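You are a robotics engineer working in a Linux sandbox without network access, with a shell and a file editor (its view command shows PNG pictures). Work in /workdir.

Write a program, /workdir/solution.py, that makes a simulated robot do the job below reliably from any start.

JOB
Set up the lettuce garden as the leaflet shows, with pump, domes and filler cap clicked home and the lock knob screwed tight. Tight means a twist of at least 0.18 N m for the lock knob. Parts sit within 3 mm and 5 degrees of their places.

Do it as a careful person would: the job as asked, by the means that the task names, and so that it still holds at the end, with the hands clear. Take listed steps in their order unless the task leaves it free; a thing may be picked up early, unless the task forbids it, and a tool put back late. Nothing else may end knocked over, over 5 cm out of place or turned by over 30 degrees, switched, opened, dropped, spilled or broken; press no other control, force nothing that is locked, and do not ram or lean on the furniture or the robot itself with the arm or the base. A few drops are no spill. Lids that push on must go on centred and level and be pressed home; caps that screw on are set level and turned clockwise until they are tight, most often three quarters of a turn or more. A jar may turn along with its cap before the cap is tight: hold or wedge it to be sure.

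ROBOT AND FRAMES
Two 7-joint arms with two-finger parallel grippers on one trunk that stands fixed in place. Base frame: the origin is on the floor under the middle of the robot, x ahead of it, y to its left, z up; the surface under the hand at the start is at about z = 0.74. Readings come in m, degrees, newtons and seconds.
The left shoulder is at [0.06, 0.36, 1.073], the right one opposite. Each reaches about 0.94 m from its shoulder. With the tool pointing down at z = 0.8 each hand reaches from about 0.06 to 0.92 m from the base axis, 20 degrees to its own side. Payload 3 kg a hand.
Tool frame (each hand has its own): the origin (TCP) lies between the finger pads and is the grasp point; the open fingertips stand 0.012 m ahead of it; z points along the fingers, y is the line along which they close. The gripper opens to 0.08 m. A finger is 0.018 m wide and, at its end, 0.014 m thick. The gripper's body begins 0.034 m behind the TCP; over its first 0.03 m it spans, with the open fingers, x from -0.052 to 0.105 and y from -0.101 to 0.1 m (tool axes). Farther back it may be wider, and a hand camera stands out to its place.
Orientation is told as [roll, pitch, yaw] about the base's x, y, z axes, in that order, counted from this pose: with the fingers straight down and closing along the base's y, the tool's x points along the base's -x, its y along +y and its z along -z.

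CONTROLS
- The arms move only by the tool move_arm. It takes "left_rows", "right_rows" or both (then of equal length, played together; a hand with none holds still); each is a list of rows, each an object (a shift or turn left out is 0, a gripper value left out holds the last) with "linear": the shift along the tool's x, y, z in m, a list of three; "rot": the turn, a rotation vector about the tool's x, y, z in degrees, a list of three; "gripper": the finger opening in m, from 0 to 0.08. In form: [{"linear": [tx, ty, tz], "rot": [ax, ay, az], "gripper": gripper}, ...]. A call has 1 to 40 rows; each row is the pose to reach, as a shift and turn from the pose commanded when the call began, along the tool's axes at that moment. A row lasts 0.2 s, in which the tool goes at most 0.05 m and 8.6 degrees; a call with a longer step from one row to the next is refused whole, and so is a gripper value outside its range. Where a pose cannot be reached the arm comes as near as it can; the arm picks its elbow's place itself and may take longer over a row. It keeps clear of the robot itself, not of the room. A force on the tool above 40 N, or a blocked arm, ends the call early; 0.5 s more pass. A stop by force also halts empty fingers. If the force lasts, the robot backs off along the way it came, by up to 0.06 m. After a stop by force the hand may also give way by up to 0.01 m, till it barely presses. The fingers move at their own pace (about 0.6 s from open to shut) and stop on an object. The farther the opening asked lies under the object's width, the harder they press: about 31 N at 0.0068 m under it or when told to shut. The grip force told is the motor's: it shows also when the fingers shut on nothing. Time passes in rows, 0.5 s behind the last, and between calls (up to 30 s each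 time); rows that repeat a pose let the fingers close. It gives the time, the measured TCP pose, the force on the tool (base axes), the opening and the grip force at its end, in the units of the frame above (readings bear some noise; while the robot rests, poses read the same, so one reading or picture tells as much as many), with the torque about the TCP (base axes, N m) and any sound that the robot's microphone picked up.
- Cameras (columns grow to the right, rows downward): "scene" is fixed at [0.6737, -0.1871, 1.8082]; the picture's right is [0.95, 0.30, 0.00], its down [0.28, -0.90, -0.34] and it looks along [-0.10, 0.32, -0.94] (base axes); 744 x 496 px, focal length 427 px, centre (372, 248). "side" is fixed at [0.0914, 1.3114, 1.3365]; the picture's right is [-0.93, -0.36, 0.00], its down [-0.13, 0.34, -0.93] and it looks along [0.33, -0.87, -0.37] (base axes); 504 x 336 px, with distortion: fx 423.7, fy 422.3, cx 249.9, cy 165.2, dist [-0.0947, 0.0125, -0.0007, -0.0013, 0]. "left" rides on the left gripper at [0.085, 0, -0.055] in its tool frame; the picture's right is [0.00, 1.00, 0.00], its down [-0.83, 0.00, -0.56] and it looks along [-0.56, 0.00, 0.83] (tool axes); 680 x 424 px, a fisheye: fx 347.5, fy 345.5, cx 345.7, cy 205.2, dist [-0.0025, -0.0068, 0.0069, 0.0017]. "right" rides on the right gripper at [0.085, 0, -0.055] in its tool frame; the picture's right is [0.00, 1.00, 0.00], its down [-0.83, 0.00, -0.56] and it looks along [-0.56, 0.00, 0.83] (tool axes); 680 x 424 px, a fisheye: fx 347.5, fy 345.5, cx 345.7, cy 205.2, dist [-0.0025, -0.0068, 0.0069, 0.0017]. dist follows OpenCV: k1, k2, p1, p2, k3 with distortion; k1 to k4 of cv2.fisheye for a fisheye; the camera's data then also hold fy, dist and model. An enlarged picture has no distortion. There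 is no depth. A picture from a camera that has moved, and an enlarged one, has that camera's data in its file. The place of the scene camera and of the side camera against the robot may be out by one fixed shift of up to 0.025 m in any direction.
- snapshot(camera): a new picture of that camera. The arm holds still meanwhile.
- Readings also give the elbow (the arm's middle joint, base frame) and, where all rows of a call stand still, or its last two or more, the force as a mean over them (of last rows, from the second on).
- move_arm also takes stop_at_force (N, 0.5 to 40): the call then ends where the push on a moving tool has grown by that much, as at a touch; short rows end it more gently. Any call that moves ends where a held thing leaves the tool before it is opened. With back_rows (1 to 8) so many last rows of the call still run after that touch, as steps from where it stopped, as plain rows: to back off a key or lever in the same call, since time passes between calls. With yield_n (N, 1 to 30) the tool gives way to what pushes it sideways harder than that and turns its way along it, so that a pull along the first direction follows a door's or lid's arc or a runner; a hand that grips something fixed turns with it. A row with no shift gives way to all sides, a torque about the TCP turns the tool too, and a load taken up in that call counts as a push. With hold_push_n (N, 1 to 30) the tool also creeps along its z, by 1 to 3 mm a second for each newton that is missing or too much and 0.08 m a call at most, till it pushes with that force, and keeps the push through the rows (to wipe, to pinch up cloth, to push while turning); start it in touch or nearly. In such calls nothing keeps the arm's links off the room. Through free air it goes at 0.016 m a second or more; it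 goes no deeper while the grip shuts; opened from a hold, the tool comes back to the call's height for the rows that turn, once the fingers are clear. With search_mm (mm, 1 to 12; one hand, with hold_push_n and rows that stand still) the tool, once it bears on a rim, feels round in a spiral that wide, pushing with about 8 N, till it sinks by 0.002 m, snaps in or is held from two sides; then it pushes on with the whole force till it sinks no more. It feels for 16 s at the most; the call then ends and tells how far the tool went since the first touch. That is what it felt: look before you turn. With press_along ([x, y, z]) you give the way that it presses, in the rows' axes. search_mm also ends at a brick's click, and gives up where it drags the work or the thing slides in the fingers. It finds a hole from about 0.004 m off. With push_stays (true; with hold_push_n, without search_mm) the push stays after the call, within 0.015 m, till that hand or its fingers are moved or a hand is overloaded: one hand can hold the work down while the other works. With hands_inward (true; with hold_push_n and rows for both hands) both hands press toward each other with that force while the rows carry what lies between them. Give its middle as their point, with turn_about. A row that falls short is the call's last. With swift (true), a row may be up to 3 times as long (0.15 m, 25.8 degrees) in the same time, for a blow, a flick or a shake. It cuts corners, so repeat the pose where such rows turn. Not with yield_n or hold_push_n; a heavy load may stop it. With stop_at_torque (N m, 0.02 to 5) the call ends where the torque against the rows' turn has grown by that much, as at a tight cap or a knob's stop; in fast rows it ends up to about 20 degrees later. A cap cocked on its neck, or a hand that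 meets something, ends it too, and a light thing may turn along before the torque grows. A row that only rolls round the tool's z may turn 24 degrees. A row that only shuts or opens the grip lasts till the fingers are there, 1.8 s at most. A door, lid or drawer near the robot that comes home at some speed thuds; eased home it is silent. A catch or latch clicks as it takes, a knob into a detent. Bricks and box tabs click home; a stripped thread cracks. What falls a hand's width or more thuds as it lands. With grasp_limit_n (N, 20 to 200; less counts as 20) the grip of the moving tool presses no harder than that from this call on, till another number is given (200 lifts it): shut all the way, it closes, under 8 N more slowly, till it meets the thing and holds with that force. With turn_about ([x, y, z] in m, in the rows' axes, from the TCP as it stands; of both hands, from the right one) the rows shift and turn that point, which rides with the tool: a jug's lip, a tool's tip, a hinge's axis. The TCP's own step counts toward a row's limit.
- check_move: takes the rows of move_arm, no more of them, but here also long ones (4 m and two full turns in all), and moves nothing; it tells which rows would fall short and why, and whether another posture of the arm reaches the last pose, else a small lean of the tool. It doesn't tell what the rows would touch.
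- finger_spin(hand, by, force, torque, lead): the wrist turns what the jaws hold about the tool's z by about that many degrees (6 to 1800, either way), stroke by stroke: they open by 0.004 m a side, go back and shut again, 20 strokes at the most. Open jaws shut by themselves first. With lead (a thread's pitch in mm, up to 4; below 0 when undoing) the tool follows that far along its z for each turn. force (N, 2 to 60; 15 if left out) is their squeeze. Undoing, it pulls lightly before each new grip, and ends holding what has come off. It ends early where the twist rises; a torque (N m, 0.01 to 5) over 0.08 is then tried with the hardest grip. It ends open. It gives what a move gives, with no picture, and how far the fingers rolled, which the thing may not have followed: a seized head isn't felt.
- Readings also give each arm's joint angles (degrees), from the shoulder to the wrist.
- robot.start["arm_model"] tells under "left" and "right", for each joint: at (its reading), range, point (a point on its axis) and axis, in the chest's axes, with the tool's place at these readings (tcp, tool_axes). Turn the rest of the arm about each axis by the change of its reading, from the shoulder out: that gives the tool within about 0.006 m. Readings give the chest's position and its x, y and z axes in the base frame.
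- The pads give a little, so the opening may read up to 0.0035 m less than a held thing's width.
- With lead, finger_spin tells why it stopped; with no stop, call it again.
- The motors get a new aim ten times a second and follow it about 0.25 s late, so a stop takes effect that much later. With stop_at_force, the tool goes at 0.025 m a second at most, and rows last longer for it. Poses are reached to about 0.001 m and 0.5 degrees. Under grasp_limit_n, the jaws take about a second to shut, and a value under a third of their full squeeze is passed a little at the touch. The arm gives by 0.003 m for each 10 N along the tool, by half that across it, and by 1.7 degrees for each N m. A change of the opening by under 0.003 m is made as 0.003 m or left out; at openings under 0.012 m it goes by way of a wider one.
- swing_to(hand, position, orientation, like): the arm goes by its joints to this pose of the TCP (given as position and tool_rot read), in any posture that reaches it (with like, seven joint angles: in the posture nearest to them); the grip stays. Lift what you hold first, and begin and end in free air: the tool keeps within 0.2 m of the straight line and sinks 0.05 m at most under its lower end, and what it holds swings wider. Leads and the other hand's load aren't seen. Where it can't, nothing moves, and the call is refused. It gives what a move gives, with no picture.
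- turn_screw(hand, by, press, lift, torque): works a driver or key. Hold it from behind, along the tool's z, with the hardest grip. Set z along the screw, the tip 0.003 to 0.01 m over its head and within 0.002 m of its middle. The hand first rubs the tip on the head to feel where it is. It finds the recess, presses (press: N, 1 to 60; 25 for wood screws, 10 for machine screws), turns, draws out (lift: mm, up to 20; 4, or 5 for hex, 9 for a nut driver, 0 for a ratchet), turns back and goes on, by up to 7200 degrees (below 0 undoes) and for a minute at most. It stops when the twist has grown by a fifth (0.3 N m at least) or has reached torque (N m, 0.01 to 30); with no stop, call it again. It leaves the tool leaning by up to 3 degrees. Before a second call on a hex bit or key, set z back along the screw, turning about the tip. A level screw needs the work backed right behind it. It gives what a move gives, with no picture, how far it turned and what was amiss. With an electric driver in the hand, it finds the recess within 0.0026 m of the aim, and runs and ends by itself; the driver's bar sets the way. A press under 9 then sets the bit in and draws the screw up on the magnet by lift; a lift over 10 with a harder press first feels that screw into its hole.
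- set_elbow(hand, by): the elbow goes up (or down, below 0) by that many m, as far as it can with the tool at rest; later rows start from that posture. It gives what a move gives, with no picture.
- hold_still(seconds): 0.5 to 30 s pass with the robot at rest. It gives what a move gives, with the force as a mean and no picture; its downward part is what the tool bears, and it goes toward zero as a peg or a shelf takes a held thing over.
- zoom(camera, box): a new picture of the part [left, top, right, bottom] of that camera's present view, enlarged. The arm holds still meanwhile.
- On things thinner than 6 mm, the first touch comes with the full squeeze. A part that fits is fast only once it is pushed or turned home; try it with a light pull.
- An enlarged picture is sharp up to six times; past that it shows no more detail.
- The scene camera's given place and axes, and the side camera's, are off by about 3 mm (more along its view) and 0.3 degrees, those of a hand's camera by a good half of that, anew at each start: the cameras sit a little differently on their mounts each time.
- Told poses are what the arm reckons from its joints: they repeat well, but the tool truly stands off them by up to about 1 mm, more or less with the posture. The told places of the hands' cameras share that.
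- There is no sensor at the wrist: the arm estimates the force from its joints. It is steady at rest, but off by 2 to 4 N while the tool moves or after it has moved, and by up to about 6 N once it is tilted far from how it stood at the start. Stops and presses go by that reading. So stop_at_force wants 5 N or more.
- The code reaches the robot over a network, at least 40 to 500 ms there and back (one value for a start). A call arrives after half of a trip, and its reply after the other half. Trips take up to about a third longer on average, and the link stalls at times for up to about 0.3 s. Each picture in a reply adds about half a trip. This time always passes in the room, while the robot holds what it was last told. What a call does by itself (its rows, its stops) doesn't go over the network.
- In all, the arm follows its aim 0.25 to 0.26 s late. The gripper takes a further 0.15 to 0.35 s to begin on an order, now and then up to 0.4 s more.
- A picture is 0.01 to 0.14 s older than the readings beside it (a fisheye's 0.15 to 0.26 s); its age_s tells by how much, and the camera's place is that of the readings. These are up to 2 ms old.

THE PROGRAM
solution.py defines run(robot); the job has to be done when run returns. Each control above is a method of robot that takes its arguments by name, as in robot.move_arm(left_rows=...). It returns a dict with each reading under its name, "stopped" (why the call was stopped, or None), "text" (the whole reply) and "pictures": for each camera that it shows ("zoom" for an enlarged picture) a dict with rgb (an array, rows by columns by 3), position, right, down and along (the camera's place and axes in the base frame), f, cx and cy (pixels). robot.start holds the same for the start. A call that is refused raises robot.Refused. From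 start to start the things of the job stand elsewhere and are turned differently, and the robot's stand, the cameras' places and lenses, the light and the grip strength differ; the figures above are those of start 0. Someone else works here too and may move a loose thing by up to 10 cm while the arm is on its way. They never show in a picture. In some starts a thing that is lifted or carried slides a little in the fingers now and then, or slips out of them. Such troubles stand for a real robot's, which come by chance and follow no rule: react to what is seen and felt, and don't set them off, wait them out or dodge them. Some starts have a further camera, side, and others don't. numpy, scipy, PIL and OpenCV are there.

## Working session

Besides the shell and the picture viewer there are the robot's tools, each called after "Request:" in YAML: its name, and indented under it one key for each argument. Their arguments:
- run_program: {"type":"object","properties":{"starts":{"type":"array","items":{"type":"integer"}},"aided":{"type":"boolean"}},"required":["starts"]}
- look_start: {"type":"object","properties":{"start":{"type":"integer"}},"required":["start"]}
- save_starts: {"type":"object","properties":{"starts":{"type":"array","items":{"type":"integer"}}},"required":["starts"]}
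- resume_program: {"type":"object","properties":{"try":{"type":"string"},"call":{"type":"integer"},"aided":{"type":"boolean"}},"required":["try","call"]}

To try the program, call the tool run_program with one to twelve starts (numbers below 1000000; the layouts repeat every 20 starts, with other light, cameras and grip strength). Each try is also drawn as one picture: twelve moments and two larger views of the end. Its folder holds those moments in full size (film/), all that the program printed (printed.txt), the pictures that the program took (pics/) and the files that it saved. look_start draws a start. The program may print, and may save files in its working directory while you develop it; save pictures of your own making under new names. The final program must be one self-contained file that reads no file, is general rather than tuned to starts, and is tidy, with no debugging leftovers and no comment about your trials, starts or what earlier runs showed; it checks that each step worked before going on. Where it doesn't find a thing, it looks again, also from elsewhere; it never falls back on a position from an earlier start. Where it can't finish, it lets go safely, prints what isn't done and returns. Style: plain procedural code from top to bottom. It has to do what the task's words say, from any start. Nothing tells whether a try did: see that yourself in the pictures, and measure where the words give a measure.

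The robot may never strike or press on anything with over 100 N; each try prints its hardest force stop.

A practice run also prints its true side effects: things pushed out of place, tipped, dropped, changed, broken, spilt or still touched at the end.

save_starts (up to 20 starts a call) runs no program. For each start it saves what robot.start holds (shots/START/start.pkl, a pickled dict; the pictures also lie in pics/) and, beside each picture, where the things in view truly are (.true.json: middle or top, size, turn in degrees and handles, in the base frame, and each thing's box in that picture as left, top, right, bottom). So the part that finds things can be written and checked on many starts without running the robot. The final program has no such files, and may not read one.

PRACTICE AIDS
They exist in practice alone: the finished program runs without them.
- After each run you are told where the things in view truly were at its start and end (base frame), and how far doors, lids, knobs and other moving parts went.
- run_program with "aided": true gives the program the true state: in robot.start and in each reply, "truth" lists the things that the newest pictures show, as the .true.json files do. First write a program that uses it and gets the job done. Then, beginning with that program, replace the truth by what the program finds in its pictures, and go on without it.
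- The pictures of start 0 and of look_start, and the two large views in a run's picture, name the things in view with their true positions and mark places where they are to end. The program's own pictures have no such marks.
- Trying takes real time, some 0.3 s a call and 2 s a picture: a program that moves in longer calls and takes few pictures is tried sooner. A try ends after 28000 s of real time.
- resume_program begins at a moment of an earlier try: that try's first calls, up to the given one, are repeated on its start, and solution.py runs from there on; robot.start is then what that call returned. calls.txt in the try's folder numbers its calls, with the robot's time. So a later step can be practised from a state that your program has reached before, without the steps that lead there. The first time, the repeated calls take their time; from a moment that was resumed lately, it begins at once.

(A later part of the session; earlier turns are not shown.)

```bash
cd /workdir && ls src dev && wc -l src/*.py && cat src/h_work.py
```

```text
dev:
cal1.py
cal2.py
cal3.pkl
cal3.py
cal4.py
cal5.py
dv.py
ed.py
ends.py
final.sh
final_029.py
final_043.py
final_051.py
g_work_old.py
holdstat.py
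hook.py
lib0.py
m_aided.py
m_deck.py
m_drop.py
m_probe.py
m_run.py
m_survey.py
m_torque.py
mk.sh
mont.py
probe.sh
rep.py
src_013
src_019
src_020
src_022
src_025
src_029
src_043
src_047
src_050
t_all.sh
t_cal.py
t_cal141.py
t_cal2.py
t_cal2r.py
t_cham.py
t_drop.py
t_guide.py
t_ho.py
t_hold.py
t_host.py
t_host2.py
t_hunt.py
t_insp.py
t_pin.py
t_pin2.py
t_plan.py
t_post.py
t_post2.py
t_post3.py
t_repl.py
t_stock.py
t_stock2.py
t_stuck.py
trace.py
vis.py

src:
a_geom.py
b_parts.py
c_fit.py
d_arm.py
e_find.py
f_plan.py
g_look.py
h_work.py
   95 src/a_geom.py
  156 src/b_parts.py
  166 src/c_fit.py
  172 src/d_arm.py
  223 src/e_find.py
  102 src/f_plan.py
  169 src/g_look.py
  470 src/h_work.py
 1553 total


# ---------------------------------------------------------------- handling

def look_at(hand, kind, pose):
    return look(hand, carry(pose, HULLS[kind]), 0.01)


def standing_leeway(kind, shift, tilt):
    return [shift, shift, shift, tilt, tilt, 1 if LOOKS[kind].period else 0.01]


def square_up(view, pose, others):
    """The post looks much the same at neighbouring yaws, so each of them is fitted in turn."""
    starts = [home_in(view, SHAPES["post"], pose @ offset(yaw=yaw), 1.2 * MM, np.eye(3), pose[:3, 3], 0, others)
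              for yaw in range(-21, 22, 3)]
    return best(fit([view], SHAPES["post"], start, [1, 1, 1, 0.05, 0.05, 0.7], others, FINE) for start in starts)


def pick(thing, way):
    """Looks at a part from above and again from between the fingers, grips it and lifts it off.

    Fingertips that have come to rest on the pump's body are eased off it before they shut.
    """
    hand, kind, how = way.hand, thing.kind, HANDLING[thing.kind]

    def grip(height):
        return raised(grip_pose(kind, thing.pose, way.yaw, way.lean), height)

    park(HANDS[hand == "left"])
    travel(hand, grip(0.12 if kind in LARGE else 0.065))
    views = [look_at(hand, kind, thing.pose)]
    found = sighting(views[0], kind, thing.pose, 2.5 * MM, hiding(thing))
    if kind == "post":
        found = square_up(views[0], found.pose, hiding(thing) + holder(kind, found.pose))
    note("sight", kind, found.quality, (found.pose - thing.pose)[:3, 3] / MM, err(kind, found.pose))
    confirm(thing, found)
    thing.pose, thing.sure = found.pose, False
    go(hand, grip(0.04), pace=0.02, gripper=how.width + GAPE)
    go(hand, grip(0.006), pace=0.005, stop_at_force=8)
    views.append(look_at(hand, kind, thing.pose))
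    others = hiding(thing) + holder(kind, thing.pose)
    found = fit(views, SHAPES[kind], thing.pose, standing_leeway(kind, 1.5, 0.05), others)
    close = fit(views[1:], SHAPES[kind], found.pose, standing_leeway(kind, 0.3, 0.05), others, FINE)
    note("again", kind, close.quality, found.quality, (found.pose - thing.pose)[:3, 3] / MM, (close.pose - found.pose)[:3, 3] / MM, err(kind, found.pose))
    confirm(thing, close)
    thing.pose = found.pose
    stopped = move(hand, grip(0), pace=0.002, stop_at_force=6)
    resting = tool(hand)[2, 3] - grip(0)[2, 3]
    if kind == "pump" and resting > MM and not stopped:
        move(hand, raised(tool(hand), resting))
    astray = carry(inv(tool(hand)), grip(0)[:3, 3])
    jolted = set_fingers(hand, 0, grasp_limit_n=how.squeeze)["stopped"]
    hold = frame(astray * [1, 0, 1]) @ inv(grip_pose(kind, np.eye(4), way.yaw, way.lean))
    load = NS(thing=thing, hand=hand, hold=hold, opening=how.width - MM, turn=way.turn, origin=thing.pose, misses=0)
    note("gripped", kind, opening(hand), astray / MM)
    if jolted or norm(astray) > 4 * MM or not is_held(load):
        raise Trouble(f"the {kind} was not gripped")
    state.load, thing.sure, unladen = load, True, borne(hand)
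    if not LOOKS[kind].foot:
        state.vacant.append(middle_of(kind, thing.pose) - UP * (FLOORS.get(kind, TRAY) - TRAY))
    go(hand, raised(tool(hand), (LOOKS[kind].foot + 12) * MM), pace=0.012)
    if kind == "post" and borne(hand) > max(unladen + 5, 4.5):
        go(hand, grip(0), pace=0.004)
        state.load, thing.sure = None, False
        raise Trouble("the post stuck in its holder")


def measure_hold(load):
    """Measures how the load lies in the fingers, where it may have slid or swung."""
    kind, how = load.thing.kind, HANDLING[load.thing.kind]
    view = look_at(load.hand, kind, tool(load.hand) @ load.hold)
    shape = SHAPES[kind]
    twist = 2 if kind == "pump" else 0.3 if how.flat else 0.01
    lever = norm(HULLS[kind] - how.grip, axis=1).max()
    roll, tilt = (0.01, 0.01) if kind == "knob" else (0.3, np.degrees(2 * MM / lever))
    kept = fit([view], shape, view.tool @ load.hold, [0.3, 0.3, 0.3, roll, tilt / 5, twist], (), FINE, view.tool)
    starts = [home_in(view, shape, view.tool @ frame([0, 0, 0.003], spin([0, 3 * k * tilt, 0])) @ load.hold, 2 * MM,
                      view.tool[:3, [0, 2, 1]].T, view.tool[:3, 3], tilt) for k in range(-2, 3)]
    slid = best(fit([view], shape, start, [1, 0.3, 1, roll, tilt, twist], (), FINE, view.tool) for start in starts)
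    found = slid if slid.quality > kept.quality + 0.12 else kept
    note("hold", "SLID" if found is slid else "kept", kind, kept.quality, slid.quality, (change := inv(view.tool) @ found.pose @ inv(load.hold))[:3, 3] / MM, Rotation.from_matrix(change[:3, :3]).as_rotvec(degrees=True), err(kind, found.pose))
    if not is_held(load):
        raise Trouble(f"the {kind} has left the fingers")
    load.hold = inv(view.tool) @ found.pose
    return found.quality


def nominal(thing):
    """The pose of a part of the garden, level and at the height that its seat gives it."""
    height = TABLE if thing.kind == "base" else nominal(thing.host)[2, 3] + thing.seat[2, 3]
    return upright([*thing.pose[:2, 3], height], heading(thing.pose[:, 0]))


def pin_down(hand, base):
    """Measures the bare base from three sides, one of which may be dazzled.

    A fit may take one edge of the rim for the other, so both are tried.
    """
    views, leeway = views_of(hand, base), [2, 2, 0.15, 0.03, 0.03, 1]
    found = sighting(views[0], "base", nominal(base), 2 * MM, hiding(base))
    found = fit(views, SHAPES["base"], found.pose, leeway, hiding(base))
    for _ in range(2):
        found = best(fit(views, SHAPES["base"], start, leeway, hiding(base), FINE) for start in around(found.pose, RIM))
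    note("pinned", "base", found.quality, found.merit, (found.pose - nominal(base))[:3, 3] / MM, err("base", found.pose))
    confirm(base, NS(quality=min(found.merit, 2 * found.quality)))
    relocate(base, found.pose)


def measure_host(load, host, point):
    """Measures the part that is to take the load, most closely round a point. The deck is a guide to the base."""
    kind, shape, deck = host.kind, SHAPES[host.kind], the("deck")
    radii = [0.035] if kind not in LARGE else [0.11] if load.thing is deck else [0.11, 0.035]
    views = [look(load.hand, point, radius) for radius in radii]
    held = [(SHAPES[load.thing.kind], tool(load.hand) @ load.hold)]
    if kind == "base" and in_garden(deck):
        found = sighting(views[0], "deck", nominal(deck), 2 * MM, hiding(deck, load.thing) + held)
        note("guide", "deck", found.quality, (found.pose - nominal(deck))[:3, 3] / MM, err("deck", found.pose))
        confirm(deck, found)
        relocate(deck, found.pose)
    others = hiding(host, load.thing) + held
    pose, tilt = (host.pose, 1.5) if kind == "hood" else (nominal(host), 0.3 if kind == "post" else 0.03)
    leeway = [2, 2, 0.15, tilt, tilt, 1 if LOOKS[kind].period else 0.01]

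    def bettered(found, starts, reaches):
        other = best(fit(views, shape, start, leeway, others, reaches, frame(point)) for start in starts)
        return other if other.quality > found.quality + 0.1 else found

    found = fit(views, shape, pose, leeway, others, FINE if landmark().kind == "base" else WIDE, frame(point))
    if kind != "base":
        found = bettered(found, [home_in(views[0], shape, pose, 2 * MM, np.eye(3), point, kind in LARGE, others)], WIDE)
    if kind != "base" and found.quality < 0.65:
        note("weak", kind, found.quality, (found.pose - nominal(host))[:3, 3] / MM)
        found = bettered(found, around(pose, 3) + around(pose, 6), WIDE)
        found = bettered(found, around(found.pose, 1.2), FINE)
    note("host", kind, found.quality, (found.pose - nominal(host))[:3, 3] / MM, angle_between(found.pose[:3, 2], UP), err(kind, found.pose))
    confirm(host, found)
    relocate(host, found.pose)


def line_up(load, host, seat):
    """Hovers by the place, measures the load and its host, and gives the tool pose that seats the load.

    A host that was hard to make out is looked at from higher up.
    """
    kind, how = load.thing.kind, HANDLING[load.thing.kind]

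    def seated():
        place = host.pose @ seat @ offset(yaw=load.turn)
        return upright(place[:3, 3], heading(place[:, 0])) @ inv(load.hold)

    hover = within_reach(load.hand, raised(seated(), how.entry + 0.025 + 0.01 * min(host.doubts, 3)))
    if how.peek:
        x, y, height = np.array(how.peek) * MM
        shifts = [(host.pose @ seat)[:3, 3] - carry(seated(), [x, side * y, 0.03]) for side in (1, -1)]
        asides = [frame(shift * [1, 1, 0] + UP * height) @ seated() for shift in shifts]
        hover = within_reach(load.hand, min(asides, key=lambda pose: overreach(load.hand, pose)))
    park(HANDS[load.hand == "left"])
    travel(load.hand, hover)
    if measure_hold(load) < 0.3:
        raise Trouble(f"the {kind} lies askew in the fingers")
    measure_host(load, host, (host.pose @ seat)[:3, 3] + UP * how.entry * (kind != "hood"))
    return seated()


def press(hand, force, shift=(0, 0, 0), **options):
    down, aside = (np.array([-UP, shift]) @ tool(hand)[:3, :3]).tolist()
    command("move_arm", **{hand + "_rows": [{"linear": aside}] * 8}, hold_push_n=force, press_along=down, **options)


def tip_in(load, goal):
    """Lowers the deck into the tank by one corner and levels it against the end wall, then against the side wall."""
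    hand, corner = load.hand, load.hold @ frame(SHAPES["deck"][0].high * MM) @ offset(z=-6)

    def tipped(x, y, z, roll=DECK_ROLL, pitch=DECK_PITCH):
        return goal @ corner @ offset(x, y, z) @ frame(turn=spin([roll, pitch, 0])) @ inv(corner)

    def sink(pose, **options):
        move(hand, pose, **options)
        note("tipped", (tool(hand) - pose)[:3, 3] / MM)
        if tool(hand)[2, 3] > pose[2, 3] + 1.8 * MM:
            raise Trouble("the deck caught on the rim")

    go(hand, tipped(-2, -2.5, 20), pace=0.02)
    go(hand, tipped(-2, -2.5, 9), pace=0.004, stop_at_force=8)
    sink(tipped(-2, -2.5, 1.5), pace=0.0015, stop_at_force=6)
    go(hand, tipped(1.5, -2.5, 1.5), pace=0.001)
    sink(tipped(1.2, -2.5, 1.5, pitch=0), pace=0.001, stop_at_force=15)
    go(hand, tipped(0.8, 2, 1.5, pitch=0), pace=0.001)
    move(hand, tipped(0.8, 1.4, 0.5, roll=0, pitch=0), pace=0.001, stop_at_force=15)
    note("levelled", (tool(hand) - tipped(0.8, 1.4, 0.5, 0, 0))[:3, 3] / MM)
    press(hand, HANDLING["deck"].push)
    measure_hold(load)
    lying = tool(hand) @ load.hold
    note("lying", (lying - goal @ load.hold)[:3, 3] / MM, angle_between(lying[:3, 2], UP))
    if angle_between(lying[:3, 2], UP) > 1.5 or abs((lying - goal @ load.hold)[2, 3]) > 2.5 * MM:
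        raise Trouble("the deck did not come to rest on its seat")


def insert(load, host, goal):
    """Feels the load into its place and presses it home. A basket that the press has dragged aside is slid back."""
    hand, kind, how = load.hand, load.thing.kind, HANDLING[load.thing.kind]

    def left():
        return tool(hand)[2, 3] - goal[2, 3]

    go(hand, raised(goal, how.entry + 0.015), pace=0.02)
    go(hand, raised(goal, how.entry + 0.003), pace=0.004, stop_at_force=8)
    state.heard = ""
    stopped = move(hand, raised(goal, max(how.entry - 0.006, how.short)), pace=0.0015, stop_at_force=6)
    note("entry", kind, "STOPPED" if stopped else "", (tool(hand) - goal)[:3, 3] / MM)
    if stopped and is_held(load) and left() > how.entry - 0.0015 and kind not in ("dome", "knob"):
        press(hand, max(how.push, 8), search_mm=4)
        note("search", kind, (tool(hand) - goal)[:3, 3] / MM)
        shift = frame((tool(hand) - goal)[:3, 3] * [1, 1, 0])
        goal = shift @ goal
        relocate(host, shift @ host.pose)
    if left() > how.short + 0.002 and how.entry > 0.012:
        move(hand, raised(goal, how.short + 0.001), pace=0.003, stop_at_force=8)
        note("slide", kind, "STOPPED" if state.reading["stopped"] else "", (tool(hand) - goal)[:3, 3] / MM)
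    for force in (how.push, 30) if how.clicks else (how.push,):
        if force and is_held(load) and left() < how.short + max(how.entry / 2, 0.01):
            press(hand, force)
            note("press", kind, force, (tool(hand) - goal)[:3, 3] / MM, state.heard)
        if "snap" in state.heard:
            break
    if how.clicks and "snap" not in state.heard:
        raise Trouble(f"the {kind} did not click home")
    if not how.clicks and not -6 * MM < left() - how.short < max(how.slack, how.entry / 6):
        raise Trouble(f"the {kind} did not come to rest on its seat")
    if kind == "dome":
        press(hand, 5, shift=(goal - tool(hand))[:3, 3] * [1, 1, 0])
        note("centred", kind, (tool(hand) - goal)[:3, 3] / MM)


def screw_down(hand):
    """Turns the knob until a fresh grip gets it no farther; one that binds early is taken off again."""
    start, rolled, stops = tool(hand), 0, 0
    for _ in range(8):
        reply = command("finger_spin", hand=hand, by=1440, force=20, torque=KNOB_TWIST, lead=1.0)
        rolled += reply["fingers rolled"]
        stops = stops + 1 if "twist" in (reply["stopped"] or "") else 0
        note("spin", rolled, tool(hand)[:3, 3], reply["stopped"])
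        if stops > 1 and reply["fingers rolled"] < 45:
            break
        if tool(hand)[2, 3] > start[2, 3] + MM:
            set_fingers(hand, HANDLING["knob"].width + GAPE)
            move(hand, raised(start, -KNOB_TRAVEL * MM / 2), pace=0.002, stop_at_force=6)
    else:
        raise Impasse("the knob did not come tight")
    if rolled < 1400:
        command("finger_spin", hand=hand, by=-rolled - 400, force=30, lead=-1.0)
        raise Trouble("the knob bound before it was down")


def let_go(load):
    """Opens the fingers as wide as the neighbours allow, since a part may cling to a finger that stays close."""
    hand, points = load.hand, obstacles(load.thing)
    *wide, narrow = HANDLING[load.thing.kind].width + GAPE * np.array([1, 0.75, 0.5])
    set_fingers(hand, next((width for width in wide if room(fingers(width), tool(hand), points) > 2), narrow))
    note("let go", load.thing.kind, (opening(hand) - HANDLING[load.thing.kind].width) / MM, room(fingers(opening(hand)), tool(hand), points))


def draw_away(hand):
    """Lifts the fingers off a part, and opens them further as soon as they are above its neighbours."""
    go(hand, raised(tool(hand), 0.028), pace=0.02)
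    set_fingers(hand, min(0.08, opening(hand) + GAPE))
    go(hand, raised(tool(hand), 0.032), pace=0.02)


def settled(views, thing):
    """The best fit to a part in or above its place, and whether one that gives no click stands proud of its seat."""
    kind, how, shape, others, fits = thing.kind, HANDLING[thing.kind], SHAPES[thing.kind], hiding(thing), []
    leeway = standing_leeway(kind, 1, 1.5 if kind in LARGE else 0.2)
    for height in [0] if how.clicks else np.arange(0, min(how.entry, 0.02), 0.004):
        pose = raised(thing.pose, height)
        for start in (pose, home_in(views[-1], shape, pose, 1.2 * MM, np.eye(3), pose[:3, 3], kind in LARGE, others)):
            found = fit(views, shape, start, leeway, others)
            found.proud = not how.clicks and (middle_of(kind, found.pose) - middle_of(kind, thing.pose))[2] > how.slack
            fits.append(found)
    return max(fits, key=lambda each: each.quality - 0.1 * each.proud)


def inspect(hand, thing):
    """Draws the hand away from a part that it has let go, and checks that the part has stayed all the way down."""
    kind, bar = thing.kind, 0.45 if thing.kind in LARGE else 0.2
    views = [] if HANDLING[kind].clicks else [look_at(hand, kind, thing.pose)]
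    draw_away(hand)
    found = settled([*views, look_at(hand, kind, thing.pose)], thing)
    note("placed", kind, found.quality, (found.pose - thing.pose)[:3, 3] / MM, angle_between(found.pose[:3, 2], UP), found.proud, err(kind, thing.pose))
    if found.proud or found.quality < bar + 0.05:
        found = settled(views_of(hand, thing), thing)
        found.quality = max(found.quality, found.merit / 2)
        note("REPLACED", kind, found.quality, (found.pose - thing.pose)[:3, 3] / MM, angle_between(found.pose[:3, 2], UP), found.proud, err(kind, thing.pose))
    if found.proud or found.quality < bar:
        thing.host, thing.pose, thing.sure = None, found.pose, found.quality >= bar
        raise Trouble(f"the {kind} does not sit in its place")
    if kind in LARGE:
        relocate(thing, found.pose)


def place(load, host, seat):
    """Seats the load and lets it go. A look shows that it is home, or the twist that the knob is."""
    hand, thing, kind = load.hand, load.thing, load.thing.kind
    goal = line_up(load, host, seat)
    if kind == "deck":
        tip_in(load, goal)
    else:
        insert(load, host, goal)
    if kind == "knob":
        screw_down(hand)
    else:
        let_go(load)
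    state.load, thing.host, thing.seat = None, host, seat
    thing.pose = host.pose @ seat @ frame(turn=spin([HOOD_SAG * (kind == "hood"), 0, 0]))
    if kind == "knob":
        draw_away(hand)
    else:
        inspect(hand, thing)
    return thing


def put_down(load, spot):
    """Stands the load on the table or in its holder, and lets it go."""
    hand, kind = load.hand, load.thing.kind
    park(HANDS[hand == "left"])
    travel(hand, raised(spot @ inv(load.hold), 0.02 + LOOKS[kind].foot * MM))
    measure_hold(load)
    goal = upright(spot[:3, 3], heading(spot[:, 0])) @ inv(load.hold)
    go(hand, raised(goal, 0.01 + LOOKS[kind].foot * MM), pace=0.01)
    move(hand, raised(goal, -0.005), pace=0.002, stop_at_force=6)
    if LOOKS[kind].foot and tool(hand)[2, 3] > goal[2, 3] + 0.005:
        press(hand, 8, search_mm=4)
    set_fingers(hand, HANDLING[kind].width + GAPE)
    state.load, load.thing.pose = None, spot
    draw_away(hand)


def fetch(thing, way):
    note("way", thing.kind, way)
    if way.hand not in state.mount:
        calibrate(way.hand)
    if landmark().kind == "base":
        pin_down(way.hand, landmark())
    pick(thing, way)


def pass_on(thing, goal):
    """Stands a part on a vacant spot from which it gets to its place in one more move, or else in two."""
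    spots = [upright(spot) for spot in sorted(state.vacant, key=lambda each: abs(each[1] - goal[1, 3]))
             if not any(covers(other, spot, LOOKS[thing.kind].radius + 5) for other in state.things)]
    handy = [spot for spot in spots if best_way(thing, spot, goal)]
    onward = (spot for spot in spots if any(best_way(thing, spot, other, PASSING_LEANS) for other in handy))
    for spot in chain(handy, onward):
        way = best_way(thing, thing.pose, spot, PASSING_LEANS)
        if way:
            fetch(thing, way)
            return put_down(state.load, spot @ offset(yaw=way.turn))
    raise Impasse(f"the hands cannot bring the {thing.kind} to its place")


def take(kind, goal):
    """Picks up the part of this kind that is easiest to bring to the goal pose."""
    loose = [thing for thing in state.things if thing.kind == kind and not in_garden(thing)]
    loose = [thing for thing in loose if apart(thing.pose, goal) < 0.01] or loose
    for _ in range(3):
        ways = [(thing, way) for thing in loose for way in [best_way(thing, thing.pose, goal)] if way]
        if ways:
            return fetch(*min(ways, key=lambda each: each[1].effort))
        pass_on(min(loose, key=lambda thing: apart(thing.pose, goal)), goal)
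    raise Trouble(f"no hand reaches both the {kind} and its place")


# ---------------------------------------------------------------- the job

def lower_back(load):
    """Lowers a load that has slipped and hangs by its tip to where it stood, until it touches."""
    hand, gripped = load.hand, load.origin @ inv(load.hold)
    if apart(tool(hand), gripped) > 3 * MM:
        load.opening, load.hold = opening(hand), frame([0, 0, DANGLE]) @ load.hold
        travel(hand, raised(gripped, DANGLE + (LOOKS[load.thing.kind].foot + 12) * MM))
    move(hand, gripped, pace=0.004, stop_at_force=5)


def back_off():
    """Draws the hands up and away from the work, and notes a load that has been lost."""
    load = state.load
    if load and not is_held(load):
        if squeezes(load.hand) and opening(load.hand) > 1.5 * MM:
            lower_back(load)
        lost = tool(load.hand) @ load.hold
        load.thing.pose = upright([*lost[:2, 3], FLOORS.get(load.thing.kind, TRAY)], heading(lost[:, 0]))
        load.thing.sure, state.load = False, None
    for hand in HANDS:
        if not carrying(hand):
            set_fingers(hand, min(0.08, opening(hand) + GAPE))
        if tool(hand)[2, 3] < PARKING[hand][2] - 0.01:
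            move(hand, raised(tool(hand), 0.07), pace=0.008, stop_at_force=20)


def recover():
    back_off()
    if state.load:
        state.load.misses += 1
        if state.load.misses > 2 or landmark().kind == "base":
            state.load.thing.sure = False
            put_down(state.load, state.load.origin)
    while doubted := [thing for thing in state.things if not thing.sure]:
        seek(doubted[0])


def install(kind, host, seat):
    """Brings a part of this kind into its seat on the host, with a fresh look after whatever goes wrong."""
    for attempt in range(ATTEMPTS):
        try:
            if attempt:
                recover()
            if lacking():
                survey()
            if not state.load:
                take(kind, raised(host.pose @ seat, HANDLING[kind].short))
            thing = place(state.load, host, seat)
            state.done.append(kind)
            return thing
        except Trouble as trouble:
            print(f"At the {kind}: {trouble}.")
            note("TROUBLE", kind, trouble)
    raise Impasse(f"the {kind} could not be set in its place")


def assemble():
    base = the("base")
    install("pump", base, offset(z=5))
    deck = install("deck", base, offset(z=85))
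    install("cap", deck, offset(*CAP_HOLE, -7))
    install("gauge", deck, offset(*GAUGE_HOLE, -55))
    baskets = [install("basket", deck, offset(*hole, -40)) for hole in BASKET_HOLES]
    for basket in baskets:
        install("plug", basket, offset(z=4))
    for basket in baskets:
        install("dome", basket, offset(z=52))
    post = install("post", base, offset(*SOCKET, 25))
    hood = install("hood", post, offset(z=200))
    install("knob", hood, offset(z=19 + KNOB_TRAVEL))


def leave():
    """Puts back what is still held and takes both hands clear."""
    back_off()
    if state.load:
        put_down(state.load, state.load.origin)
    for hand in HANDS:
        park(hand)


def run(robot):
    state.robot, state.reading = robot, robot.start
    try:
        for hand in HANDS:
            park(hand)
        survey()
        assemble()
        print("The lettuce garden is set up.")
    except (Trouble, Impasse) as trouble:
        undone = [kind for kind in HANDLING if state.done.count(kind) < COUNTS.get(kind, 1)]
        print(f"Stopped: {trouble}. Not done: {', '.join(undone)}.")
    try:
        leave()
    except Trouble as trouble:
        print(f"The hands could not be taken clear: {trouble}.")
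```

```bash
cd /workdir && cat src/d_arm.py src/f_plan.py src/g_look.py
```

```text
# ---------------------------------------------------------------- arms

CAMERA = frame([0.085, 0, -0.055], spin([0, -34.2, 0]) @ spin([0, 0, 90]))
WRIST_MIDDLE = {"left": -45.0, "right": 45.0}
WRIST_PLAY = 148.0
ARM_SPAN = 0.703
ARM_LINKS = np.array([0.3266, 0.3928])
WRIST_OFFSET = 0.088
WRIST = np.array([0, 0, -0.207])


def command(name, **arguments):
    try:
        state.reading = getattr(state.robot, name)(**arguments)
    except state.robot.Refused as refusal:
        raise Trouble(f"the robot refused a call: {refusal}") from None
    state.heard += " ".join(text for text in state.reading["text"].splitlines() if text.startswith("heard"))
    return state.reading


def tool(hand):
    return frame(state.reading[hand + "_position"], euler(*state.reading[hand + "_tool_rot"]) @ TOOL_DOWN)


def opening(hand):
    return state.reading[hand + "_grip_width"]


def squeezes(hand):
    return state.reading[hand + "_grip_force"] > 8


def borne(hand):
    """The downward force on the tool."""
    return -state.reading[hand + "_wrist_force"][2]


def pointing_down(position, yaw, pitch=0.0):
    return frame(position, euler(0, pitch, yaw) @ TOOL_DOWN)


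def shoulder(hand):
    start = state.robot.start
    return np.array(start["chest position"]) + start["arm_model"][hand]["point"][0]


def bearing(hand, position):
    return heading(position - shoulder(hand))


def wrist_angles(hand, pose):
    """Roll, pitch and yaw of a tool pose, with the yaw unwound into the wrist's range."""
    angles = Rotation.from_matrix(pose[:3, :3] @ TOOL_DOWN).as_euler("xyz", degrees=True)
    middle = bearing(hand, pose[:3, 3]) + WRIST_MIDDLE[hand]
    angles[2] = middle + wrapped(angles[2] - middle)
    return angles


def overreach(hand, pose):
    """How far the wrist would lie beyond the arm's comfortable span."""
    wrist = carry(pose, WRIST) - shoulder(hand)
    axial = wrist @ pose[:3, 2]
    return np.hypot(axial, norm(wrist - axial * pose[:3, 2]) - WRIST_OFFSET) - ARM_SPAN


def reachable(hand, pose):
    twist = wrist_angles(hand, pose)[2] - bearing(hand, pose[:3, 3]) - WRIST_MIDDLE[hand]
    return overreach(hand, pose) <= 0 and abs(twist) <= WRIST_PLAY


def within_reach(hand, pose):
    """The pose, drawn toward the shoulder as far as is needed to reach it."""
    inward = unit((shoulder(hand) - pose[:3, 3]) * [1, 1, 0])
    while overreach(hand, pose) > 0:
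        pose = frame(pose[:3, 3] + inward * 0.004, pose[:3, :3])
    return pose


def row(start, pose):
    step = inv(start) @ pose
    return {"linear": step[:3, 3].tolist(), "rot": Rotation.from_matrix(step[:3, :3]).as_rotvec(degrees=True).tolist()}


def course(hand, start, goal, pace):
    """Poses on the straight way between two poses, eased at both ends, with the wrist turning the way it can go."""
    here, there = wrist_angles(hand, start), wrist_angles(hand, goal)
    shift, turn = goal[:3, 3] - start[:3, 3], there - here
    count = int(np.ceil(max(norm(shift) / pace, norm(turn) / 7.5, 1)))
    weights = np.r_[0.4, np.ones(count), 0.4] if count > 1 else np.ones(1)
    return [frame(start[:3, 3] + shift * share, euler(*(here + turn * share)) @ TOOL_DOWN)
            for share in np.cumsum(weights) / weights.sum()]


def move(hand, goal, pace=0.04, gripper=None, **options):
    """A straight move, pace metres to a row. Tells why it was stopped, or None."""
    for _ in range(4):
        start = tool(hand)
        poses = course(hand, start, goal, pace)
        poses, rest = (poses, []) if len(poses) <= 24 else (poses[:22], poses[22:])
        rows = [row(start, pose) for pose in poses]
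        if gripper is not None:
            rows[0]["gripper"] = gripper
        stopped = command("move_arm", **{hand + "_rows": rows}, **options)["stopped"]
        if stopped or not rest:
            return stopped


def arm_angles(hand, pose):
    """With the elbow straight up: the arm's bearing and the slopes of its two links, in radians."""
    wrist = carry(pose, WRIST) - shoulder(hand)
    out, up = norm(wrist[:2]) - WRIST_OFFSET, wrist[2]
    span = min(np.hypot(out, up), ARM_SPAN)
    bends = np.arccos((ARM_LINKS ** 2 + span ** 2 - ARM_LINKS[::-1] ** 2) / (2 * ARM_LINKS * span))
    return np.r_[np.arctan2(wrist[1], wrist[0]), np.arctan2(up, out) + bends * [1, -1]]


def arc(hand, start, goal):
    """Poses on the way that a swing takes."""
    ends = [np.r_[arm_angles(hand, pose), wrist_angles(hand, pose)] for pose in (start, goal)]
    for ahead, *slopes, roll, pitch, yaw in np.linspace(*ends, 20):
        out, up = ARM_LINKS @ np.cos(slopes) + WRIST_OFFSET, ARM_LINKS @ np.sin(slopes)
        wrist = shoulder(hand) + [out * np.cos(ahead), out * np.sin(ahead), up]
        yield frame(wrist, euler(roll, pitch, yaw) @ TOOL_DOWN) @ frame(-WRIST)


def swing(hand, goal):
    """Goes by the joints, so that the elbow stays upright and clear of what stands beside the robot."""
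    ahead, upper, fore = np.degrees(arm_angles(hand, goal))
    roll, pitch, yaw = wrist_angles(hand, goal)
    side = np.sign(WRIST_MIDDLE[hand])
    like = np.array([side * ahead, 75.4 - upper, 0, 26.7 + upper - fore, 0, 77.9 + fore, side * (ahead - yaw)])
    try:
        return command("swing_to", hand=hand, position=goal[:3, 3].tolist(), like=like.tolist(),
                       orientation=np.array([roll, pitch, wrapped(yaw)]).tolist())["stopped"]
    except Trouble:
        note("swing refused")
        return move(hand, goal)


def set_fingers(hand, width, **options):
    return command("move_arm", **{hand + "_rows": [{"gripper": width}]}, **options)


def look(hand, points, margin):
    """An enlarged picture from the hand's camera that shows the points and a margin round them."""
    command("hold_still", seconds=0.5)
    lens = state.robot.start["pictures"][hand]
    height, width = lens["rgb"].shape[:2]
    seen = carry(inv(tool(hand) @ CAMERA), np.atleast_2d(points))
    off_axis = np.arctan2(norm(seen[:, :2], axis=1), seen[:, 2])[:, None]
    pixels = [lens["cx"], lens["cy"]] + unit(seen[:, :2]) * off_axis * lens["f"]
    spread = np.arctan(margin / norm(seen, axis=1))[:, None] * lens["f"]
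    low, high = (pixels - spread).min(0), (pixels + spread).max(0)
    half = np.clip((high - low).max() / 2, 45, height / 2)
    centre = np.clip((low + high) / 2, half, [width - half, height - half])
    box = [int(edge) for edge in np.r_[centre - half, centre + half]]
    picture = state.robot.zoom(camera=hand, box=box)["pictures"]["zoom"]
    axes = Rotation.from_matrix(np.array([picture["right"], picture["down"], picture["along"]]).T).as_matrix()
    pose = frame(tool(hand)[:3, 3], axes @ CAMERA[:3, :3].T)
    state.pictures += 1
    return NS(number=state.pictures, tool=pose, camera=pose @ state.mount.get(hand, CAMERA), opening=opening(hand),
              aim=np.atleast_2d(points).mean(0), radius=margin, rgb=picture["rgb"], f=picture["f"],
              centre=np.array([picture["cx"], picture["cy"]]))


def viewpoint(hand, point, distance, yaw, pitch=0.0):
    """The tool pose from which the camera sees a point clear of the fingers."""
    turn = euler(0, pitch, yaw) @ TOOL_DOWN
    sight = turn @ np.array([-0.4, 0, 0.917])
    return within_reach(hand, frame(point - sight * distance - turn @ CAMERA[:3, 3], turn))


# ---------------------------------------------------------------- planning

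def handling(grip, width, entry, push, squeeze=30, yaws=range(0, 360, 15), symmetry=15, leans=(0, 12, -12, 24, -24),
             short=0.0, slack=4.0, clicks=False, peek=None):
    """How a part is handled, in mm, newtons and degrees.

    grip is where the fingers take it and width how wide it is there. entry is how far it travels from the rim of
    its place to its seat, short how much of that it slides by itself because the fingers cannot follow, and
    slack how much higher than its seat it may seem to be when it is home.
    A part that hides its place is first held aside: peek is the place's x and y in the tool's axes and the height.
    """
    return NS(grip=np.array(grip) * MM, width=width * MM, entry=entry * MM, push=push, squeeze=squeeze, yaws=yaws,
              symmetry=symmetry, leans=leans, short=short * MM, slack=slack * MM, flat=len(yaws) <= 4, clicks=clicks,
              peek=peek)


HANDLING = {
    "pump": handling((0, 0, 50.8), 8, 10, 25, squeeze=60, symmetry=180, leans=(0,), clicks=True),
    "deck": handling((0, 0, 16), 43.5, 6, 8, squeeze=60, yaws=(90, 270), symmetry=360, leans=(0, 10, 20),
                     slack=2, peek=(80, 0, 100)),
    "cap": handling((0, 0, 25), 16, 7, 22, squeeze=50, clicks=True),
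    "gauge": handling((0, 0, 74), 14, 55, 6),
    "basket": handling((0, 0, 54.5), 38, 40, 6),
    "plug": handling((0, 0, 60), 22.5, 51, 0, squeeze=20, short=5),
    "dome": handling((0, 0, 24), 36.3, 3, 20, squeeze=25, clicks=True),
    "post": handling((0, 0, 199), 18, 60, 10, squeeze=60, yaws=range(0, 360, 90), symmetry=90, leans=(0, 12, 24, 33)),
    "hood": handling((0, -71.3, 26), 22, 30.5, 8, squeeze=60, yaws=(270, 90), symmetry=360, leans=(0, 10, 20),
                     peek=(65, 40, 55)),
    "knob": handling((0, 0, 24), 29.6, 5.5, 5, leans=(0,)),
}
PARKING = {"left": [0.38, 0.42, 1.13], "right": [0.38, -0.38, 1.13]}
PASSING_LEANS = (0, 12, 24, 33)
GAPE = 14 * MM
DANGLE = 45 * MM
DECK_ROLL, DECK_PITCH = -5.0, 2.5
HOOD_SAG = 3.3
KNOB_TRAVEL = 6
KNOB_TWIST = 0.3
ATTEMPTS = 7
HAND_CORNERS = np.array([[x, y, piece.high[2]] for piece in HAND_BODY for x in (piece.low[0], piece.high[0])
                         for y in (piece.low[1], piece.high[1])]) * MM
FOREARM = [box([-50, -120, -65], [250, 120, 300])]
SIGHT_LINE = [box([0, -12, -60], [40, 12, -15])]


def all_but(*left_out):
    return [thing for thing in state.things if not any(thing is each for each in left_out)]


def obstacles(*left_out):
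    return np.vstack([np.empty((0, 3)), *[carry(thing.pose, HULLS[thing.kind]) for thing in all_but(*left_out)]])


def room(shape, pose, points):
    """The distance from a shape to the nearest of the points, in mm."""
    return -depth_in(shape, carry(inv(pose), points) / MM).max(initial=-100)


def clearance(hand, pose, width, points):
    """The room round the fingers, the hand and the forearm at a tool pose, in mm."""
    points = points[norm(points - pose[:3, 3], axis=1) < 0.4]
    wrist = upright(carry(pose, WRIST), bearing(hand, pose[:3, 3]) + 180)
    return min(room(HAND_BODY + fingers(width), pose, points), room(FOREARM, wrist, points),
               (carry(pose, HAND_CORNERS)[:, 2].min() - TRAY - 8 * MM) / MM)


def grip_pose(kind, pose, yaw, lean):
    return pose @ pointing_down(HANDLING[kind].grip, yaw, lean)


def effort(hand, pose, headroom, width, points):
    """How awkward a tool pose is; infinite if it or the way up from it is out of reach, or if it has no room."""
    if not (reachable(hand, pose) and reachable(hand, raised(pose, headroom))):
        return np.inf
    free = clearance(hand, pose, width, points)
    if free < 1:
        return np.inf
    forward = carry(pose, HAND_CORNERS)[:, 0].max() - pose[0, 3]
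    blind = room(SIGHT_LINE, pose, points) < 0
    return 100 / min(free, 25) + 40 * forward + 30 * abs(pose[1, 3] - shoulder(hand)[1]) + 40 * blind


def best_way(thing, start, goal, leans=()):
    """The easiest way for one hand to take a thing from one pose to another, or None."""
    kind, how, points = thing.kind, HANDLING[thing.kind], obstacles(thing)
    easiest = None
    for hand in HANDS:
        for lean in leans or how.leans:
            if easiest and easiest.effort < abs(lean) + 20:
                continue
            ends = []
            for pose, headroom, gape in ((start, 0.1, GAPE), (goal, how.entry + 0.03, GAPE / 2)):
                poses = {yaw: grip_pose(kind, pose, yaw, lean) for yaw in how.yaws}
                ends.append([(yaw, effort(hand, at, headroom, how.width + gape, points), wrist_angles(hand, at)[2])
                             for yaw, at in poses.items()])
            for yaw, taking, first in ends[0]:
                for last_yaw, setting, last in ends[1]:
                    total = taking + setting + abs(lean) + abs(last - first) / 40
                    if (yaw - last_yaw) % how.symmetry == 0 and total < (easiest.effort if easiest else np.inf):
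                        easiest = NS(hand=hand, yaw=yaw, lean=lean, turn=last_yaw - yaw, effort=total)
    return easiest


# ---------------------------------------------------------------- getting about and looking round

SURVEY_LANES = {"left": (0.44, 0.17), "right": (-0.33, -0.08)}
SURVEY_ROUNDS = [(0.42, [((0.50, 0.71), 0.22, 0, 14), ((0.68,), 0.34, 0, -10)]),
                 (0.39, [((0.50, 0.75), 0.26, 30, 5)]),
                 (0.34, [((0.46, 0.66), 0.26, -25, 20)])]
SEEKING_VIEWS = [(0, 14), (30, -5), (-30, 5), (70, 20)]
CALIBRATION_VIEWS = [(0.24, 0, 0), (0.30, 0, 25), (0.36, 40, 0), (0.24, 90, 0), (0.24, 150, 0)]


def the(kind):
    return next(thing for thing in state.things if thing.kind == kind)


def in_garden(thing):
    return thing.kind == "base" or thing.host is not None


def hiding(thing, *left_out):
    return neighbours(all_but(thing, *left_out), middle_of(thing.kind, thing.pose))


def landmark():
    """The part by which the garden is best found."""
    return next(thing for kind in ("hood", "deck", "base") for thing in filter(in_garden, state.things)
                if thing.kind == kind)


def relocate(thing, pose):
    """Notes a thing's new pose; a part of the garden takes the whole garden along."""
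    if in_garden(thing):
        turn = heading((pose @ inv(thing.pose))[:, 0])
        change = upright(pose[:3, 3] * [1, 1, 0], turn) @ frame(thing.pose[:3, 3] * [-1, -1, 0])
        for part in filter(in_garden, all_but(thing)):
            part.pose = change @ part.pose
    thing.pose, thing.sure = pose, True


def confirm(thing, found):
    """Demands a good fit; a little less so of a thing that has been looked for and found again."""
    if found.quality < LOOKS[thing.kind].crisp * max(1 - 0.12 * thing.doubts, 0.6):
        thing.doubts += 1
        (landmark() if in_garden(thing) else thing).sure = False
        raise Trouble(f"the {thing.kind} is not where it was")


def carrying(hand):
    return state.load if state.load and state.load.hand == hand else None


def is_held(load):
    return squeezes(load.hand) and abs(opening(load.hand) - load.opening) < 3 * MM


def go(hand, goal, by=move, **options):
    """A move that has to come to its end, with the load still in its grip."""
    stopped = by(hand, goal, **options)
    if carrying(hand) and not is_held(state.load):
        raise Trouble(f"the {state.load.thing.kind} has slipped")
    if stopped:
        raise Trouble(f"the {hand} arm was stopped: {stopped}")


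def travel(hand, goal):
    """Goes up, across at the lowest height that has room for the hand and its load, and down. Empty fingers open."""
    start, load = tool(hand), carrying(hand)
    points = obstacles(state.load and state.load.thing)

    def roomy(pose):
        return (clearance(hand, pose, opening(hand), points) > 22
                and (not load or room(SHAPES[load.thing.kind], pose @ load.hold, points) > 22))

    for height in max(start[2, 3], goal[2, 3]) + np.arange(0, 0.32, 0.02):
        first, last = (within_reach(hand, raised(pose, height - pose[2, 3])) for pose in (start, goal))
        if all(roomy(pose) for pose in [*arc(hand, first, last), *course(hand, first, last, 0.03)]):
            break
    if height > start[2, 3] + 0.002:
        go(hand, first)
    go(hand, last, by=swing)
    if height > goal[2, 3] + 0.002 or not load and opening(hand) < 0.075:
        go(hand, goal, gripper=None if load else 0.08)


def park(hand):
    if norm(tool(hand)[:3, 3] - PARKING[hand]) > 0.02:
        travel(hand, pointing_down(PARKING[hand], 0))


def glance(hand, point, radius, distance, inward, pitch):
    """A picture of what lies round a point, with the hand turned inward and pitched by so many degrees."""
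    park(HANDS[hand == "left"])
    travel(hand, viewpoint(hand, point, distance, inward * np.sign(WRIST_MIDDLE[hand]), pitch))
    return look(hand, point, radius)


def views_of(hand, thing):
    """Pictures of a thing from three sides."""
    hull = carry(thing.pose, HULLS[thing.kind])
    middle, size = (hull.min(0) + hull.max(0)) / 2, norm(np.ptp(hull, axis=0)) / 2
    return [glance(hand, middle, size + 0.005, 0.2 + size, *side) for side in SEEKING_VIEWS[:3]]


def lacking():
    counts = {kind: COUNTS.get(kind, 1) - sum(thing.kind == kind for thing in state.things) for kind in LOOKS}
    return {kind: count for kind, count in counts.items() if count}


def survey():
    """Looks over the whole table, and again from other sides, until every part is found."""
    views = []
    for bar, sweeps in SURVEY_ROUNDS:
        for hand, (outer, inner) in SURVEY_LANES.items():
            for ahead, radius, inward, pitch in sweeps:
                for spot in [(x, outer, TABLE) for x in ahead] + [(x, inner, TABLE) for x in ahead[::-1]]:
                    views.append(glance(hand, np.array(spot), radius, 0.52, inward, pitch))
        for kind, count in lacking().items():
            state.things += stocktake(views, kind, FLOORS.get(kind, TRAY), count, state.things, bar)
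        note("survey", lacking(), " ".join(f"{t.kind}:{t.score:.2f}" for t in state.things))
        if not lacking():
            return
    raise Impasse("not found: " + ", ".join(lacking()))


def seek(thing):
    """Looks for a thing round its last known place. If a loose one is not there, all loose ones are forgotten."""
    kind, middle, views = thing.kind, middle_of(thing.kind, thing.pose), []
    hand = min((each for each in HANDS if not carrying(each)), key=lambda each: norm(shoulder(each) - middle))
    floor = thing.pose[2, 3] if in_garden(thing) else FLOORS.get(kind, TRAY)
    within = in_garden(thing) or kind == "pump" and covers(the("base"), middle)
    known = [other for other in all_but(thing, state.load and state.load.thing) if not (within and in_garden(other))]
    size, bar = (LOOKS[kind].radius + LOOKS[kind].top / 2) * MM, 0.35 if in_garden(thing) else 0.42
    for inward, pitch in SEEKING_VIEWS:
        views.append(glance(hand, np.array([*middle[:2], floor]), 0.11 + size, 0.33 + size, inward, pitch))
        for found in stocktake(views, kind, floor, 1, known, bar) if len(views) > 1 else []:
            note("seek", kind, len(views), found.score, (found.pose - thing.pose)[:3, 3] / MM, err(kind, found.pose))
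            reversed_garden = in_garden(thing) and kind == "deck" and found.pose[:, 0] @ thing.pose[:, 0] < 0
            return relocate(thing, half_turned(kind, found.pose) if reversed_garden else found.pose)
    if in_garden(thing):
        raise Trouble("the garden was not found")
    state.things = [each for each in state.things if in_garden(each) or state.load and state.load.thing is each]


def fit_mount(views, deck, depth):
    """Fits the deck and the camera's mount, from a first guess that lies depth mm along the tool from the told one.

    Each view alone shows the deck shifted by the camera's sideways offset, which turns with the hand.
    """
    for view in views:
        view.camera = view.tool @ offset(z=depth) @ CAMERA
    alone = [sighting(view, "deck", deck.pose, 3 * MM, hiding(deck)).pose for view in views]
    terms = np.vstack([np.c_[np.eye(2), -view.tool[:2, :2]] for view in views])
    x, y, *aside = np.linalg.lstsq(terms, np.ravel([(pose - deck.pose)[:2, 3] for pose in alone]), rcond=None)[0]
    for view in views:
        view.camera = view.tool @ frame([*aside, depth * MM]) @ CAMERA
    start = frame(deck.pose[:3, 3] + [x, y, 0], alone[0][:3, :3])
    return fit(views, SHAPES["deck"], start, [4, 4, 1, 0.3, 0.3, 2], hiding(deck), mount_leeway=[2] * 3 + [0.2] * 3)


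def calibrate(hand):
    """Finds how a hand's camera truly sits, from pictures of the deck taken from several sides."""
    deck = the("deck")
    views = [glance(hand, deck.pose[:3, 3], 0.12, *each) for each in CALIBRATION_VIEWS]
    found = best(fit_mount(views, deck, depth) for depth in np.linspace(-5, 5, 5))
    note("calibrated", hand, found.quality, (found.mount - CAMERA)[:3, 3] / MM, err("deck", found.pose))
    confirm(deck, found)
    state.mount[hand] = found.mount
    relocate(deck, found.pose)
```

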